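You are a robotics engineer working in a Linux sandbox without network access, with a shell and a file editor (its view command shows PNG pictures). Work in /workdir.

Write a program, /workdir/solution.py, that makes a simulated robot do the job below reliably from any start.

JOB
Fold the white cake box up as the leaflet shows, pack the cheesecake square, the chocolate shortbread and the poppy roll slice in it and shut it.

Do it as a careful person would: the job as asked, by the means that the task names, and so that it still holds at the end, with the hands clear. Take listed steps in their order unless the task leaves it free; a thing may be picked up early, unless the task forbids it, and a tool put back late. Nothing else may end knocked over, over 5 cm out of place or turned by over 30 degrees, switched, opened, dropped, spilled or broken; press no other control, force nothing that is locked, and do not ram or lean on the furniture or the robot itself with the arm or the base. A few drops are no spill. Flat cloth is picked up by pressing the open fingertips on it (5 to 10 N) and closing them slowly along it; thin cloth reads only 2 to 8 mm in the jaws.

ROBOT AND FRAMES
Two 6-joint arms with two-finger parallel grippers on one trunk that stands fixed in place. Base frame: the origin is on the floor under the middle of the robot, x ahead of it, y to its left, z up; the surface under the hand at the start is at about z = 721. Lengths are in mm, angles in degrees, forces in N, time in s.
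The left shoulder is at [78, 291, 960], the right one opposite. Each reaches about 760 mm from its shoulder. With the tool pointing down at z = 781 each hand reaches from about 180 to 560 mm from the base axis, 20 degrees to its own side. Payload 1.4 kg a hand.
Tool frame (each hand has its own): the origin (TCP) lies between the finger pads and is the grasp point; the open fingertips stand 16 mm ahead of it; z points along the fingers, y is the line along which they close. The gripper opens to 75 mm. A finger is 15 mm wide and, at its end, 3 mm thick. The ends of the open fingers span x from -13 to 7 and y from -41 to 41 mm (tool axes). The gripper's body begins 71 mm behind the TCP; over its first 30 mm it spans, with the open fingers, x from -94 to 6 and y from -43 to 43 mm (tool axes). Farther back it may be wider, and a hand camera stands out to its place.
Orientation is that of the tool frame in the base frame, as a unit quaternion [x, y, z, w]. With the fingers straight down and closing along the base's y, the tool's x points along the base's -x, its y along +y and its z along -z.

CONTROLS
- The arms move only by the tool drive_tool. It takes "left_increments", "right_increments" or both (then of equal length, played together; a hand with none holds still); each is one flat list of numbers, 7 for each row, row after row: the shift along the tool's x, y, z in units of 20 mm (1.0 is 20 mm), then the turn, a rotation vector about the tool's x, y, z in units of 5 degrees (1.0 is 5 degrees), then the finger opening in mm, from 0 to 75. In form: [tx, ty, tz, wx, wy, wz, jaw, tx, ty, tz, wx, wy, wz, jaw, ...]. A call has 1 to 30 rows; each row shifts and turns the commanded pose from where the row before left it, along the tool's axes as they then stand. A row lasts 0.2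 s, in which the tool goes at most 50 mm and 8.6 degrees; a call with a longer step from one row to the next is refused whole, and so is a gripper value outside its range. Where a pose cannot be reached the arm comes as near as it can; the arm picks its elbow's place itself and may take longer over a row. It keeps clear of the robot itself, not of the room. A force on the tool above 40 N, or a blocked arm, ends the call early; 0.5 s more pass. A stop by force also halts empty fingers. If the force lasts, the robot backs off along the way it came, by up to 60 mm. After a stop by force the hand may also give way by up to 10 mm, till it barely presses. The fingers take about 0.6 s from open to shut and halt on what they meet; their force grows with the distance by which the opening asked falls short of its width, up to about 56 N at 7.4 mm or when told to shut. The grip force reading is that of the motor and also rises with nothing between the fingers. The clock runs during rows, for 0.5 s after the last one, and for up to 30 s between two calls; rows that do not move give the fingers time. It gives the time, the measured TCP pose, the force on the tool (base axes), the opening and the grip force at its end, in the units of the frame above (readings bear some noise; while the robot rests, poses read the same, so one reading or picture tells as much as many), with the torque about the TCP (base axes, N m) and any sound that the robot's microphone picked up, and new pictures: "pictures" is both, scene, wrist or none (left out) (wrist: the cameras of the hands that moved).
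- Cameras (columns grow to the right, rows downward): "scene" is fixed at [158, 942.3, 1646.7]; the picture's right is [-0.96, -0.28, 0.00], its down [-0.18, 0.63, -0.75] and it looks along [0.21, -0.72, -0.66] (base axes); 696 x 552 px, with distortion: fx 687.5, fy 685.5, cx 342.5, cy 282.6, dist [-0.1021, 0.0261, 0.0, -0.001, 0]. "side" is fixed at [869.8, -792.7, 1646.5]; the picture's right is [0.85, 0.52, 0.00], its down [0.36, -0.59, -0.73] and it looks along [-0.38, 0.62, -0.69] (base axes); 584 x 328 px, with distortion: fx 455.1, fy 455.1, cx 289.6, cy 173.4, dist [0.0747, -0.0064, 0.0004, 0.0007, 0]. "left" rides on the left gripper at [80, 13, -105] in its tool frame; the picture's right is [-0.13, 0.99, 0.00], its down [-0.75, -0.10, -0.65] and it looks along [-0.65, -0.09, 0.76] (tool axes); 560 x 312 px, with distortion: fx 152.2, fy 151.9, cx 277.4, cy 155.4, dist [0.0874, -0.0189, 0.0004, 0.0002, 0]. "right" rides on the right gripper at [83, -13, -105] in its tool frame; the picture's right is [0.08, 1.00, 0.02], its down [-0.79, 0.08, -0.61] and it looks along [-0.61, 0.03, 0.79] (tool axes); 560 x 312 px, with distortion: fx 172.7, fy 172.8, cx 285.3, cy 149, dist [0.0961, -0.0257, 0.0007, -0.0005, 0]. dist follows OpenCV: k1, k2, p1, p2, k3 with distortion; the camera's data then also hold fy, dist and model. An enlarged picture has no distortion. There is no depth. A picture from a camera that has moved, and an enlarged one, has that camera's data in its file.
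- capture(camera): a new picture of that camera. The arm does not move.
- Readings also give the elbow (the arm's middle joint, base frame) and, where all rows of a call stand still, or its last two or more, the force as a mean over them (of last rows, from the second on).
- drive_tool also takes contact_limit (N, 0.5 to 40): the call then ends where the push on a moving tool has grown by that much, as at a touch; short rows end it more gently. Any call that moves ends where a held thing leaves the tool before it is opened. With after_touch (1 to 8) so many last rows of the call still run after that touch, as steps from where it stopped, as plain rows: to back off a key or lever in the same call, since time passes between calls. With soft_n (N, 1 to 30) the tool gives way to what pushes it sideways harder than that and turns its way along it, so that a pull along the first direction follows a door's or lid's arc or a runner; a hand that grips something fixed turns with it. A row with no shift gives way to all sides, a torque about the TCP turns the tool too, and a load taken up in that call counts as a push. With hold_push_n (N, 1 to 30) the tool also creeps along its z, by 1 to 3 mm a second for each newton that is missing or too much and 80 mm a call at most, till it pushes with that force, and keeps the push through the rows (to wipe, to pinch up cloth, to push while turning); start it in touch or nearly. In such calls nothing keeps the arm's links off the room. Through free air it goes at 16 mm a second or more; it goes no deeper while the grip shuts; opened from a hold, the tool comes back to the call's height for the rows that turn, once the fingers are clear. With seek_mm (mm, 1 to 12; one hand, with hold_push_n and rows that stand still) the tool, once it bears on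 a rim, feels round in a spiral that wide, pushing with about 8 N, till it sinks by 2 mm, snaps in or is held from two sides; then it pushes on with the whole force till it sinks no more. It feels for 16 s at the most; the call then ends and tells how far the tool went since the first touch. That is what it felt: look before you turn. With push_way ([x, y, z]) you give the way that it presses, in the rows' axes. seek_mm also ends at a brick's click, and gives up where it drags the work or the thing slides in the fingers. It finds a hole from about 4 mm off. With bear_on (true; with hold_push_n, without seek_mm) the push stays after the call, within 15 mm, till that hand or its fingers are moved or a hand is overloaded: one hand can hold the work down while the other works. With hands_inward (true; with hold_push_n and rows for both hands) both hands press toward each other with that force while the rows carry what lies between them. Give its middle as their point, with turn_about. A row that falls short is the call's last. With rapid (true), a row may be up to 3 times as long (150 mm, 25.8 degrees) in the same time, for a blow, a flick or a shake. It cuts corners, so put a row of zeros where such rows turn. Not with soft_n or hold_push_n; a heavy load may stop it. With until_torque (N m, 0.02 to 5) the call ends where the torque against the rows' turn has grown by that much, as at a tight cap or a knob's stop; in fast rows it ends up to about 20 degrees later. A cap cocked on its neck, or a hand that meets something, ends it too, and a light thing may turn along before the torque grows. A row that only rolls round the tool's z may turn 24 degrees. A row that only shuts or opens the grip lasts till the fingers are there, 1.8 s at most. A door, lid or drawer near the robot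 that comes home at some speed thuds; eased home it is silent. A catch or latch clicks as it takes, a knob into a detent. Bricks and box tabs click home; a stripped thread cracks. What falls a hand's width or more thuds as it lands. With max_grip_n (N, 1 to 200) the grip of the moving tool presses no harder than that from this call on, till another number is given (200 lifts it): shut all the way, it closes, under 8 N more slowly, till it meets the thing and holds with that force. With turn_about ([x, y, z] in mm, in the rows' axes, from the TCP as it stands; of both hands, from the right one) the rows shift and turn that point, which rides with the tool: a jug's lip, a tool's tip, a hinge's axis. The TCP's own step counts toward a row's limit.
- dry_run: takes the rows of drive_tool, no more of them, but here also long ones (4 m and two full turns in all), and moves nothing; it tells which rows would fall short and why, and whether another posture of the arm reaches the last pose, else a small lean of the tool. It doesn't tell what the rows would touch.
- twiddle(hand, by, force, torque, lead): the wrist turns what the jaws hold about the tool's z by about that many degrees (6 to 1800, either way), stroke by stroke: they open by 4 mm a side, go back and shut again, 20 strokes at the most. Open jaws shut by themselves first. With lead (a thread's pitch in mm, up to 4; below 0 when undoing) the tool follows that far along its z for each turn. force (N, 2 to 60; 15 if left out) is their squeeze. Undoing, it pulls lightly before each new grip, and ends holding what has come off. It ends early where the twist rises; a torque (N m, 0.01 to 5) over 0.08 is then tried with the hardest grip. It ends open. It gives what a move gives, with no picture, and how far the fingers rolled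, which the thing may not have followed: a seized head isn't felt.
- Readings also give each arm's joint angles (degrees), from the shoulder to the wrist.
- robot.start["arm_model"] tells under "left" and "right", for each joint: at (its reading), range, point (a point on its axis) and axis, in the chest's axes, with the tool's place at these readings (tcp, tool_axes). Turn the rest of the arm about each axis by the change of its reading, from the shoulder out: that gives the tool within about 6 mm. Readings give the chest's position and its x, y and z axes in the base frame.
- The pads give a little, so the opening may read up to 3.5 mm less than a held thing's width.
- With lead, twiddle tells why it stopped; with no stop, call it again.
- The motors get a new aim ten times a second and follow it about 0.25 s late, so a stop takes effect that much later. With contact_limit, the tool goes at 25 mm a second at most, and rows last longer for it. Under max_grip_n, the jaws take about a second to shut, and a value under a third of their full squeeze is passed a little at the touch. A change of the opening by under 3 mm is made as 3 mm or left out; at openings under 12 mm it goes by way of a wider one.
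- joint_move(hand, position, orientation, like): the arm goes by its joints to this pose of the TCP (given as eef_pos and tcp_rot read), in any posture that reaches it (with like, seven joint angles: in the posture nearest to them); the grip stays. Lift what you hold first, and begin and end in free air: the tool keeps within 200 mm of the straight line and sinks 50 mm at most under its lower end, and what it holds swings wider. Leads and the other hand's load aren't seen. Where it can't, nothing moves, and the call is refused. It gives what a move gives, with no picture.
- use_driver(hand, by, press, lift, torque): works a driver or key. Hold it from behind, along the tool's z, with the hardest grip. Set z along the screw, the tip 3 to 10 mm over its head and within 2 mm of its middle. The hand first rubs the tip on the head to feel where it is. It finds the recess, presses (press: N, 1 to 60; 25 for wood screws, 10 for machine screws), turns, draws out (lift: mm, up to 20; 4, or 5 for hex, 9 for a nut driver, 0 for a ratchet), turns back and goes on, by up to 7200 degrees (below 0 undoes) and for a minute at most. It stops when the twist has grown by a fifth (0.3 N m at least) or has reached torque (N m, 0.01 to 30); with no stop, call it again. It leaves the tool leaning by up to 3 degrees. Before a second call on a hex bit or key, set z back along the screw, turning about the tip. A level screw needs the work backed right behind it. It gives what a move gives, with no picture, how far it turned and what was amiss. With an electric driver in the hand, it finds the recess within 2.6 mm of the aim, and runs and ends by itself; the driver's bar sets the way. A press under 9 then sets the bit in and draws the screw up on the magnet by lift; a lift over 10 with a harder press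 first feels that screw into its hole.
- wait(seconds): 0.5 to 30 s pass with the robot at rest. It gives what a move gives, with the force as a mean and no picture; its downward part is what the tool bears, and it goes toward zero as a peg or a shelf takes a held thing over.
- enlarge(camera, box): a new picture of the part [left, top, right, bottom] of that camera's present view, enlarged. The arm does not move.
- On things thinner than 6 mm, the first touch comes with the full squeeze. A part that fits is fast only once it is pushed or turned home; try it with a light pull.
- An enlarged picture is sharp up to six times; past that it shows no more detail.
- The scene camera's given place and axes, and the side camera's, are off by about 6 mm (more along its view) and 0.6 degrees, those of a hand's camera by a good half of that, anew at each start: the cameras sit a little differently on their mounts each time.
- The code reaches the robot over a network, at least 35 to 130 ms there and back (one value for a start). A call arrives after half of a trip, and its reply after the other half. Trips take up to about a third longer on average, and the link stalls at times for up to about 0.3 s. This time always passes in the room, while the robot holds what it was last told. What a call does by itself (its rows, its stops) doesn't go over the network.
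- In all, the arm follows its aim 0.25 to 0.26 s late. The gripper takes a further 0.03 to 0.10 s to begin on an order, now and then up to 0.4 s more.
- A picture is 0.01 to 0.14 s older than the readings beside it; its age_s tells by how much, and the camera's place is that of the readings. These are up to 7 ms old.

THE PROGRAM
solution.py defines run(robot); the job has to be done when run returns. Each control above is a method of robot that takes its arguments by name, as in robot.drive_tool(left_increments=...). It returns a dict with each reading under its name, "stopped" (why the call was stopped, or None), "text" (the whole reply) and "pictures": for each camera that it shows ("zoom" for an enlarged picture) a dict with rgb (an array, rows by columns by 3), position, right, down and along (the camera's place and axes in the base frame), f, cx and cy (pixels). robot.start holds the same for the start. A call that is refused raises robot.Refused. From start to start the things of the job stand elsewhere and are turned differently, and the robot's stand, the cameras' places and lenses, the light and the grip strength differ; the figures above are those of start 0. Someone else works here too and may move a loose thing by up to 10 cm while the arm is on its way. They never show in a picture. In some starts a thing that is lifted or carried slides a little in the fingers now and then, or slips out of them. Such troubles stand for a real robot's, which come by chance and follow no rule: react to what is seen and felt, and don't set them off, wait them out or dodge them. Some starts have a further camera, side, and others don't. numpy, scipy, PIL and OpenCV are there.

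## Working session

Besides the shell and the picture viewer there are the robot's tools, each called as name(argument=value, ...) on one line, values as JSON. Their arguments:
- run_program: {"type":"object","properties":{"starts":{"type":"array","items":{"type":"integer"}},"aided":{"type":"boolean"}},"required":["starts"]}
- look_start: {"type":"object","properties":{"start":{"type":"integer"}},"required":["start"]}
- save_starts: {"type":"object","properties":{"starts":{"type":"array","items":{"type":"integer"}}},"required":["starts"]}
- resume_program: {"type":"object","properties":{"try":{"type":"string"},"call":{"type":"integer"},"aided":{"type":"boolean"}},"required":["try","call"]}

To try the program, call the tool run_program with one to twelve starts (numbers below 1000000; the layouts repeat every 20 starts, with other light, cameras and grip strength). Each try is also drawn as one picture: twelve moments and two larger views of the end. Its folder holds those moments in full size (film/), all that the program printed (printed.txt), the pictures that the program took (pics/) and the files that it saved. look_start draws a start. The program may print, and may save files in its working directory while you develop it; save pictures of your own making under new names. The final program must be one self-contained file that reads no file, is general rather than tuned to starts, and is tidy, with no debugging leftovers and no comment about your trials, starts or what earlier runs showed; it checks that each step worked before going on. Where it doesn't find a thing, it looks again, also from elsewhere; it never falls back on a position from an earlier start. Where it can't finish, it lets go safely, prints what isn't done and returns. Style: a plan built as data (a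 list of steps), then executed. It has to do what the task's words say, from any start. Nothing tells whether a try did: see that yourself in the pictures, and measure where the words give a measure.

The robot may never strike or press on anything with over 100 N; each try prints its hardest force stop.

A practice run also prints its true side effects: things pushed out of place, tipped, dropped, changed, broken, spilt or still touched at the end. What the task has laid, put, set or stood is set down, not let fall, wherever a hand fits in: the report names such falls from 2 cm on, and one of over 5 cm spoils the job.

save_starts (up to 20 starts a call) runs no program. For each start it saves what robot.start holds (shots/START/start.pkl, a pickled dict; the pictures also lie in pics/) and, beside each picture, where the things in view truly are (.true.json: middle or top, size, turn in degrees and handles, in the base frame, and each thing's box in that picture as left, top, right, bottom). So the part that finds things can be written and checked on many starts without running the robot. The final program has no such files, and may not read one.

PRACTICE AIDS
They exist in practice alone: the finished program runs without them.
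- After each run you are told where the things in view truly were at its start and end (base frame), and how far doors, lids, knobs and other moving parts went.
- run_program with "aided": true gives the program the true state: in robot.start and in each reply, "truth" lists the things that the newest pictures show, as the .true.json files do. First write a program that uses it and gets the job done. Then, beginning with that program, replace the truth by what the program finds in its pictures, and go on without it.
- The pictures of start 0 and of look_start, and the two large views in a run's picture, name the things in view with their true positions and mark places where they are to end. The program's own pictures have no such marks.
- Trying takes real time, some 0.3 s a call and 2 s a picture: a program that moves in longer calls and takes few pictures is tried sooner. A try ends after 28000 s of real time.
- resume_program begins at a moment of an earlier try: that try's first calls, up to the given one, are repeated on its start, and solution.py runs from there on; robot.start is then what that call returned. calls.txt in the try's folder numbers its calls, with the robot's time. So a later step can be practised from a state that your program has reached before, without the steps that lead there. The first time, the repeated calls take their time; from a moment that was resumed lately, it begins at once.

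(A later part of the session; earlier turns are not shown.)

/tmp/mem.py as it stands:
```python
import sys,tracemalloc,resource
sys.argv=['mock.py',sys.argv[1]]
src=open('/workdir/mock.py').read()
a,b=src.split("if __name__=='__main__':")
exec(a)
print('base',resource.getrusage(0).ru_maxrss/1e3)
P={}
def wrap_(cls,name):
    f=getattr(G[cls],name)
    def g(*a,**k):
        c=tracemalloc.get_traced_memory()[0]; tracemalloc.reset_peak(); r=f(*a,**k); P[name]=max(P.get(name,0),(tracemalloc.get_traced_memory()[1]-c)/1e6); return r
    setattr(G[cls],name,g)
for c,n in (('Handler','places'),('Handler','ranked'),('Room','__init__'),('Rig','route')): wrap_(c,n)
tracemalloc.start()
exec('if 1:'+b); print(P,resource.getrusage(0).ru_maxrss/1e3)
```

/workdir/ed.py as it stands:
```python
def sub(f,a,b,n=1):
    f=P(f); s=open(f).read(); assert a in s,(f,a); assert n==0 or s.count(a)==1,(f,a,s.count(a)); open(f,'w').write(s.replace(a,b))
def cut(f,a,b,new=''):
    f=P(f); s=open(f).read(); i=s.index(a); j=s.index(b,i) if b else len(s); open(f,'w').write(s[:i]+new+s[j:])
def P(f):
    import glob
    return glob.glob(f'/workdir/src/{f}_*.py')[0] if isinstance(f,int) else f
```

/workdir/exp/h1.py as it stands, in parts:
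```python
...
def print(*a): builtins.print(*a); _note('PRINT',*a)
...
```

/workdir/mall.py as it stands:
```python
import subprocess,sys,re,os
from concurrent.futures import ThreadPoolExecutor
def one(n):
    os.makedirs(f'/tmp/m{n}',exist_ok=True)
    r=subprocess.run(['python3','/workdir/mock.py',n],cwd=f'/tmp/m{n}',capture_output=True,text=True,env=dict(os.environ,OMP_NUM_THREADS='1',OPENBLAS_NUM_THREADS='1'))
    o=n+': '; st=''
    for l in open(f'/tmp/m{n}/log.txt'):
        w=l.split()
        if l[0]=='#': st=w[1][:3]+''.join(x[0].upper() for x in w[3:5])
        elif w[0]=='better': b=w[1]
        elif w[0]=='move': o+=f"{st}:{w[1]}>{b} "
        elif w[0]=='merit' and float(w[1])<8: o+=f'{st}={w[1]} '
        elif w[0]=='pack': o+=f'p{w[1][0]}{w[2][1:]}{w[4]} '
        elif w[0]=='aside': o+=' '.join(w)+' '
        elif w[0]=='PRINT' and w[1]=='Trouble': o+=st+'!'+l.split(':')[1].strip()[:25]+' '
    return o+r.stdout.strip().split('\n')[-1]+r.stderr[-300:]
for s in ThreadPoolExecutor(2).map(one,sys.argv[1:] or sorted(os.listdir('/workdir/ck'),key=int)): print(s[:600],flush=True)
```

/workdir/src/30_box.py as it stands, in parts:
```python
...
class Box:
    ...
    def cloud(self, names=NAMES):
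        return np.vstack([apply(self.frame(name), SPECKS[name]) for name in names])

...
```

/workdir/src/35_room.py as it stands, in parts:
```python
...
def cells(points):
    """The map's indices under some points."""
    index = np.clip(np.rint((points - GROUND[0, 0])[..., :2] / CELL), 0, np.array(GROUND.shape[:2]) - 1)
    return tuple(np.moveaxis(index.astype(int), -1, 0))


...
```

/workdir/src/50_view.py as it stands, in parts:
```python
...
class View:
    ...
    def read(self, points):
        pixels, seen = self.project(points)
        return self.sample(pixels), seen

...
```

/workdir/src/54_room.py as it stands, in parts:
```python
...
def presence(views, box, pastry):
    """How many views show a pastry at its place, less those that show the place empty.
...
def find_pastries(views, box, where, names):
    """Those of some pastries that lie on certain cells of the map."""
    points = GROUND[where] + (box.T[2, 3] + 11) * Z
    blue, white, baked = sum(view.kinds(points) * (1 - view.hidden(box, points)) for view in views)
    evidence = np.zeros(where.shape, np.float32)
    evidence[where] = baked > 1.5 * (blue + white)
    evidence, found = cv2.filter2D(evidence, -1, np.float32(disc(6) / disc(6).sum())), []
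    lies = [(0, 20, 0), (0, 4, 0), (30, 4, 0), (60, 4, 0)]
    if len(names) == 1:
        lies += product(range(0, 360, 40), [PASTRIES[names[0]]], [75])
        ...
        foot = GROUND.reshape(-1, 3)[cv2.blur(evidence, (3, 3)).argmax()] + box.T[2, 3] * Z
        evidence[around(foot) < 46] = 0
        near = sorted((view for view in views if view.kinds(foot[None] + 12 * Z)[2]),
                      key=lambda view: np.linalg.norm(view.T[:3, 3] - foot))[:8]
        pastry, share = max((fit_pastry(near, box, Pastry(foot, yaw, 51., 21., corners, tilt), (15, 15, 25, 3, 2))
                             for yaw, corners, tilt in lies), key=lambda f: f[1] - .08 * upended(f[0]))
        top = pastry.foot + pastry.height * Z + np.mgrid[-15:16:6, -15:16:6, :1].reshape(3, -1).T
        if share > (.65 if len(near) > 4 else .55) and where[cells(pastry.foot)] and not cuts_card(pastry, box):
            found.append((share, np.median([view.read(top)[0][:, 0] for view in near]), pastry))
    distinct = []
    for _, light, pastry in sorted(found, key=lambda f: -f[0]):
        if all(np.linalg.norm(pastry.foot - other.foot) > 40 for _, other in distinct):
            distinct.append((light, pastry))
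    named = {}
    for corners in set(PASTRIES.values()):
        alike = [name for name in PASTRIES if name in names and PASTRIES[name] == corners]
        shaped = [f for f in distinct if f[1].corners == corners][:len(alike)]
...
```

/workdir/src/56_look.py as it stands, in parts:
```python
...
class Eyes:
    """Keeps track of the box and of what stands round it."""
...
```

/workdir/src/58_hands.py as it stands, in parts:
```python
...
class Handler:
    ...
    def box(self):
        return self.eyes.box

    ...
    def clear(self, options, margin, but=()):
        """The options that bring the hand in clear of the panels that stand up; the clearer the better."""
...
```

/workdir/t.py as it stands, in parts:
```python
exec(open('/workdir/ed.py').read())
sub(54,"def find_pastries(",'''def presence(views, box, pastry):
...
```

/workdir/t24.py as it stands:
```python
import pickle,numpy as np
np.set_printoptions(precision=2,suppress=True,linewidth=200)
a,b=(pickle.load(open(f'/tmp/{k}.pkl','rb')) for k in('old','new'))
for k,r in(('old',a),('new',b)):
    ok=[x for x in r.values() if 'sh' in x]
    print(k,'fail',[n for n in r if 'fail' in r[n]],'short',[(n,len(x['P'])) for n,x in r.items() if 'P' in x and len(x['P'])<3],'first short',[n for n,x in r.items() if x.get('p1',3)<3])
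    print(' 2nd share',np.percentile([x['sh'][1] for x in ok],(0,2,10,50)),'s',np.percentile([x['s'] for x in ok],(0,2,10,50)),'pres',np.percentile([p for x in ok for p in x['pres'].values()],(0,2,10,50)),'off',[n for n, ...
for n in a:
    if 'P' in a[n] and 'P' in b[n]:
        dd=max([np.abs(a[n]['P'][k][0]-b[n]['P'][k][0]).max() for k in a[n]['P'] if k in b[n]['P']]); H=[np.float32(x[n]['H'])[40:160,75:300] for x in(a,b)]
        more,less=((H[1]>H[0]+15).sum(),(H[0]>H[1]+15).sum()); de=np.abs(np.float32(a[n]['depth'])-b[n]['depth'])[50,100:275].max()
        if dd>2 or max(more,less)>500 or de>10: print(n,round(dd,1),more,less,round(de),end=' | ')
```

View /workdir/pics/m.png

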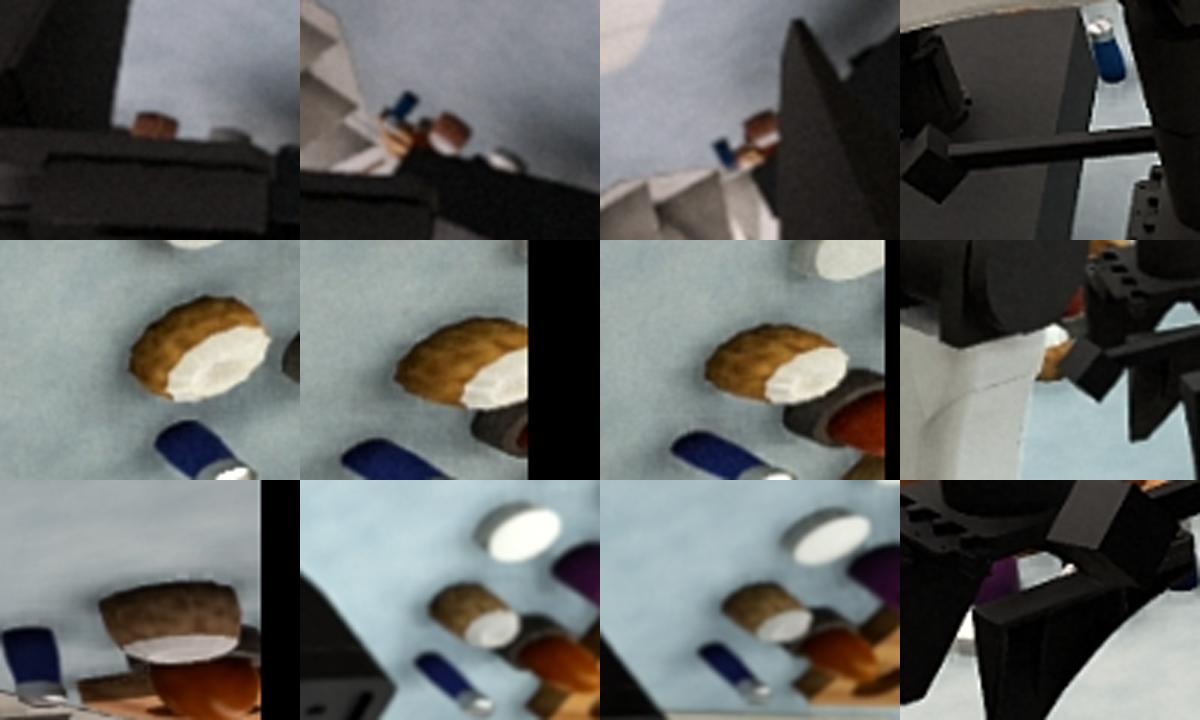

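```bash
cd /workdir && cat > t25.py <<'E'
import off,t23
from off import *
fp=off.fit_pastry; L={}
def spy(views,box,g,sp):
    r=fp(views,box,g,sp); k=tuple(np.int32(g.foot[:2]).tolist()); p=r[0]
    L[k]=max(L.get(k,[0]),[int(r[1]*100),p.corners,len(views),int(p.width),int(p.height),int(presence(V[0],box,p)),int(cKDTree(box.cloud()).query(p.foot)[0]),int(E[0].heights[cells(p.foot)])]); return r
off.fit_pastry=spy; V=[0]; E=[0]
ch=Eyes.chart
def chart(s,*a): L.clear(); V[0]=a[0]; E[0]=s; ch(s,*a)
Eyes.chart=chart
def one(n):
    r=t23.one(n)[1]; return n,{k:e for k,e in L.items() if e[0]>55}
from multiprocessing import Pool
cv2.setNumThreads(1)
for r in Pool(2).map(one,[25,45,65,85,125,145,165,185,225,24,54,74,194,242]): print(*r)
E
export OMP_NUM_THREADS=1 OPENBLAS_NUM_THREADS=1; python3 t25.py 2>&1 | tail -14 | tr -d ' ' | cut -c1-300
```

```text
25{(588,84):[95,4,8,52,24,17,46,55],(684,-16):[81,20,8,53,17,17,115,35],(500,192):[85,4,8,46,18,16,73,35],(640,88):[77,4,8,52,23,17,47,55]}
45{(588,84):[94,4,8,53,24,21,45,55],(680,-12):[90,20,8,54,17,17,117,35],(496,192):[87,4,8,46,17,19,74,55]}
65{(592,84):[97,4,8,52,24,14,46,55],(680,-16):[76,20,8,54,18,19,117,35],(500,192):[92,4,8,46,15,15,74,35],(112,476):[85,20,3,43,18,2,458,55]}
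85{(588,84):[95,4,8,53,24,17,45,55],(684,-16):[92,20,8,53,18,17,116,35],(496,192):[97,4,8,47,16,17,74,35],(116,472):[95,20,1,46,19,1,451,55]}
125{(588,84):[99,4,8,52,24,18,45,55],(684,-16):[88,20,8,55,18,20,116,35],(496,192):[93,4,8,44,17,11,73,55]}
145{(592,80):[97,4,8,52,24,16,45,55],(680,-16):[86,20,8,53,18,18,114,35],(500,192):[90,4,8,47,16,16,74,35]}
165{(592,80):[87,4,8,52,24,17,45,55],(680,-16):[92,20,8,55,18,19,115,55],(500,192):[96,4,8,46,17,14,74,35],(112,472):[97,20,2,47,21,2,451,55]}
185{(588,84):[97,4,8,53,24,14,45,55],(680,-16):[90,20,8,55,18,17,116,35],(496,188):[94,4,8,46,16,13,74,35],(112,472):[88,20,5,43,20,3,450,55]}
225{(588,80):[97,4,8,53,24,16,44,55],(500,188):[90,4,8,47,15,16,74,55],(680,-20):[91,20,8,55,16,20,117,55],(636,100):[93,4,8,53,23,16,46,55]}
24{(600,-224):[98,4,8,46,15,21,80,35],(636,36):[98,4,8,50,20,17,113,290],(532,-288):[89,20,8,51,17,20,2,0],(576,508):[68,20,8,40,17,7,404,290],(688,36):[98,4,8,49,19,17,115,290]}
54{(360,-320):[94,4,8,48,18,16,33,35],(448,-116):[96,4,8,50,16,20,46,55],(480,96):[90,20,8,53,15,22,53,35],(404,540):[67,20,8,44,19,5,326,55]}
74{(360,-324):[100,4,8,50,19,18,33,35],(452,-116):[97,4,8,51,16,22,46,55],(484,100):[94,20,8,54,15,21,53,35],(404,540):[75,20,8,46,20,10,325,110]}
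194{(360,-320):[92,4,8,48,18,16,33,35],(480,96):[93,20,8,54,15,20,54,35],(452,-120):[95,4,8,50,16,20,46,55]}
242{(452,396):[98,4,8,52,14,8,92,55],(468,236):[97,4,7,51,25,7,41,80],(496,68):[98,20,7,46,17,8,52,55],(680,-244):[58,20,3,51,21,3,261,55],(496,280):[77,4,4,52,22,7,43,80]}
```

```bash
cd /workdir && cat > e.py <<'E'
exec(open('/workdir/ed.py').read())
sub(54,'''    """Those of some pastries that lie on certain cells of the map."""''','''    """Those of some pastries that lie on certain cells of the map; of like things, the nearer to the box."""''')
sub(54,'''            found.append((share, np.median(''','''            merit = share - cdist([pastry.foot], box.cloud()).min() / 1000
            found.append((merit, np.median(''')
E
python3 e.py; ./mk 'calls=1500' ; python3 mall.py | cut -c1-260; cd /tmp/m2; python3 /tmp/mem.py 2
```

```text
0: pl48,36 pl24,12 pr20,20 calls 364 sim 767 cpu 7
1: priNS:5.1>12.0 pl32,32 pr28,24 pr24,24 calls 376 sim 808 cpu 8
2: priNS:3.0>12.0 priNS:7.7>12.0 turNB:7.6>11.9 raiBW:3.0>7.0 raiBW:7.0>11.3 priNW:4.0>12.0 priFO:5.8>12.0 pl20,20 pl36,8 pl4,4 shuLC:3.0>9.0 calls 417 sim 851 cpu 20
3: raiBW:3.0>11.3 priFW:4.2>11.3 priNW:3.0>12.0 pl28,28 pr12,12 pr28,28 calls 393 sim 847 cpu 10
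4: aside poppy roll slice right [ 500. -480. 727.] turFF:6.3>12.0 priNW:3.2>11.1 pl42,36 pr24,24 pr28,28 calls 396 sim 833 cpu 9
5: priNS:4.3>12.0 turFF:3.0>12.0 rolFW:3.0>12.0 turFB:3.0>12.0 priNW:3.0>11.8 priNW:3.0>12.0 priFO:5.5>12.0 pl28,28 pl28,12 pr50,40 shuLC:3.0>9.0 calls 426 sim 905 cpu 17
6: priNS:3.0>12.0 pl20,20 pl24,24 pr24,24 calls 375 sim 795 cpu 8
7: priNS:7.0>12.0 raiBW:5.0>11.2 priFW:6.8>12.0 priNW:3.0>12.0 pr16,16 pl20,20 pl28,28 calls 397 sim 843 cpu 10
8: priFS:7.9>12.0 priNS:3.0>12.0 turFB:3.0>12.0 pl36,36 pr12,12 pl48,40 calls 389 sim 835 cpu 9
9: priFS:4.6>11.8 priNS:3.0>12.0 turFF:3.1>12.0 turNF:3.0>12.0 turFB:3.0>12.0 turNB:3.0>8.8 raiBW:3.0>11.3 pacCS:3.0>11.7 pr40,36 pr32,8 pl40,40 shuLC:6.5>9.0 calls 432 sim 884 cpu 37
10: raiBW:3.0>11.3 priNW:3.0>12.0 priNW:5.5>12.0 priFO:7.9>12.0 pacCS:7.2>11.3 pl42,8 pacCS:3.0>11.4 pr40,28 pr36,36 shuLC:7.8>9.6 calls 422 sim 893 cpu 19
11: priNS:3.0>11.6 raiBW:3.7>11.0 priNW:7.8>12.0 pl32,32 pl28,20 pr32,32 calls 388 sim 805 cpu 10
12: priNS:7.7>12.0 priNW:4.8>11.2 pl36,36 pl28,28 pr28,28 calls 378 sim 798 cpu 8
13: turFB:3.8>12.0 raiBW:7.0>10.8 priFW:5.5>11.2 priNW:3.0>12.0 priNW:3.0>12.0 priFO:5.5>12.0 pr16,16 pacCS:6.2>11.9 pr36,8 pl40,40 calls 422 sim 885 cpu 16
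14: priNS:3.0>12.0 turNB:3.0>11.3 raiBW:3.0>9.8 priFW:4.7>12.0 priNW:3.0>11.7 priNW:6.8>9.3 pr4,4 pacCS:3.0>14.8 pr8,8 pl24,24 shuLC:6.7>9.8 calls 431 sim 906 cpu 19
15: priNW:7.9>11.8 priNW:6.2>12.0 priFO:5.5>12.0 pr24,24 pl16,16 pl40,40 shuLC:3.0>9.0 calls 395 sim 835 cpu 12
16: priNS:3.0>11.6 pl20,20 pl24,12 pl32,32 calls 370 sim 795 cpu 8
17: turFB:3.2>12.0 raiBW:6.1>11.3 priNW:3.0>11.6 priFO:5.5>11.6 pacCS:3.0>11.4 pl46,36 pl36,12 pr32,32 calls 406 sim 862 cpu 12
18: priNS:3.0>11.8 turFF:6.0>11.0 priNW:3.0>12.0 pl36,36 pl20,16 pr24,24 calls 386 sim 800 cpu 9
19: priFS:5.0>12.0 priNS:3.0>11.3 raiBW:6.2>11.1 pl24,24 pr36,20 pr28,28 calls 385 sim 826 cpu 9
base 91.328
The box is folded, packed and shut.
calls 417 sim 851 cpu 45
{'__init__': 47.101048, 'ranked': 5.742704, 'route': 4.0646, 'places': 15.7883} 199.56
```

```bash
cd /workdir; export OMP_NUM_THREADS=1 OPENBLAS_NUM_THREADS=1; timeout 570 python3 tr.py 069_start165 088_start250 088_start254 088_start244 | cut -c1-620
```

```text
069_start165: #162(0.84)[-0.9  2.9  0.1] #289(0.86)[-1.3  2.6  0.4] #665(0.88)[ 0.4 -2.9 -0.3] #674(0.87)[ 0.6 -6.   0.3] #694(0.89)[-0.6 -3.7 -0.1] #697(0.89)[-0.7 -3.8 -0.1] #700(0.89)[-0.7 -3.7 -0.1] #705(0.89)[-0.5 -3.4  0.1] #733(0.86)[ 0.3 -3.2  0. ] #781(0.76)fl-15  | mean [-0.4 -0.2  0.1] sd [0.7 1.6 0.3] share [58.8 82.2 87.1] cpu 0.3
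088_start250: #416(0.81)[ 2.8 -1.   0.5] #425(0.83)[2.9 1.1 0. ] #475(0.83)[2.6 0.8 0.7] #573(0.88)[ 3.1  0.6 -0.1] #629(0.86)[3.2 0.1 0.3] #717(0.70)lid-4 #741(0.71)fl-12 #746(0.69)fl-12wF-21 #765(0.71)fl-12wF-20  | mean [0.5 0.5 0.3] sd [1.2 1.  0.3] share [68.5 81.2 87.6] cpu 0.3
088_start254: #358(0.74)[-2.5  0.5  0.8] #513(0.77)[-0.9  2.9  0.8] #582(0.81)[ 0.1  2.5 -0.1] #625(0.77)[-2.5  2.3  0.8] #682(0.76)[-2.7  0.7  0.7] #740(0.72)[-3.5  3.   1.2]  | mean [-0.9  1.2  0.6] sd [0.8 1.  0.3] share [65.4 73.3 76.5] cpu 0.3
088_start244: #232(0.96)[3.  0.6 0.4] #291(0.87)[-2.8  0.3 -0.2] #333(0.85)[-2.9 -0.3  0.8] #338(0.86)[-2.8 -1.3  0.8] #585(0.92)[-0.6 -2.5  0.1] #732(0.83)[-3.4 -1.1  0.2] #748(0.77)bw+4lid-5  | mean [-0.  -0.1  0.1] sd [1.3 0.9 0.3] share [72.4 84.3 89.1] cpu 0.3
```

```bash
cd /workdir && rm -rf old/src_089 && cp -r src old/src_089 && ./mk 'calls=1500,trace=["shut"]'; rm -rf runs/0[0-4]*/pics runs/05*/pics
```

```text
(no output)
```

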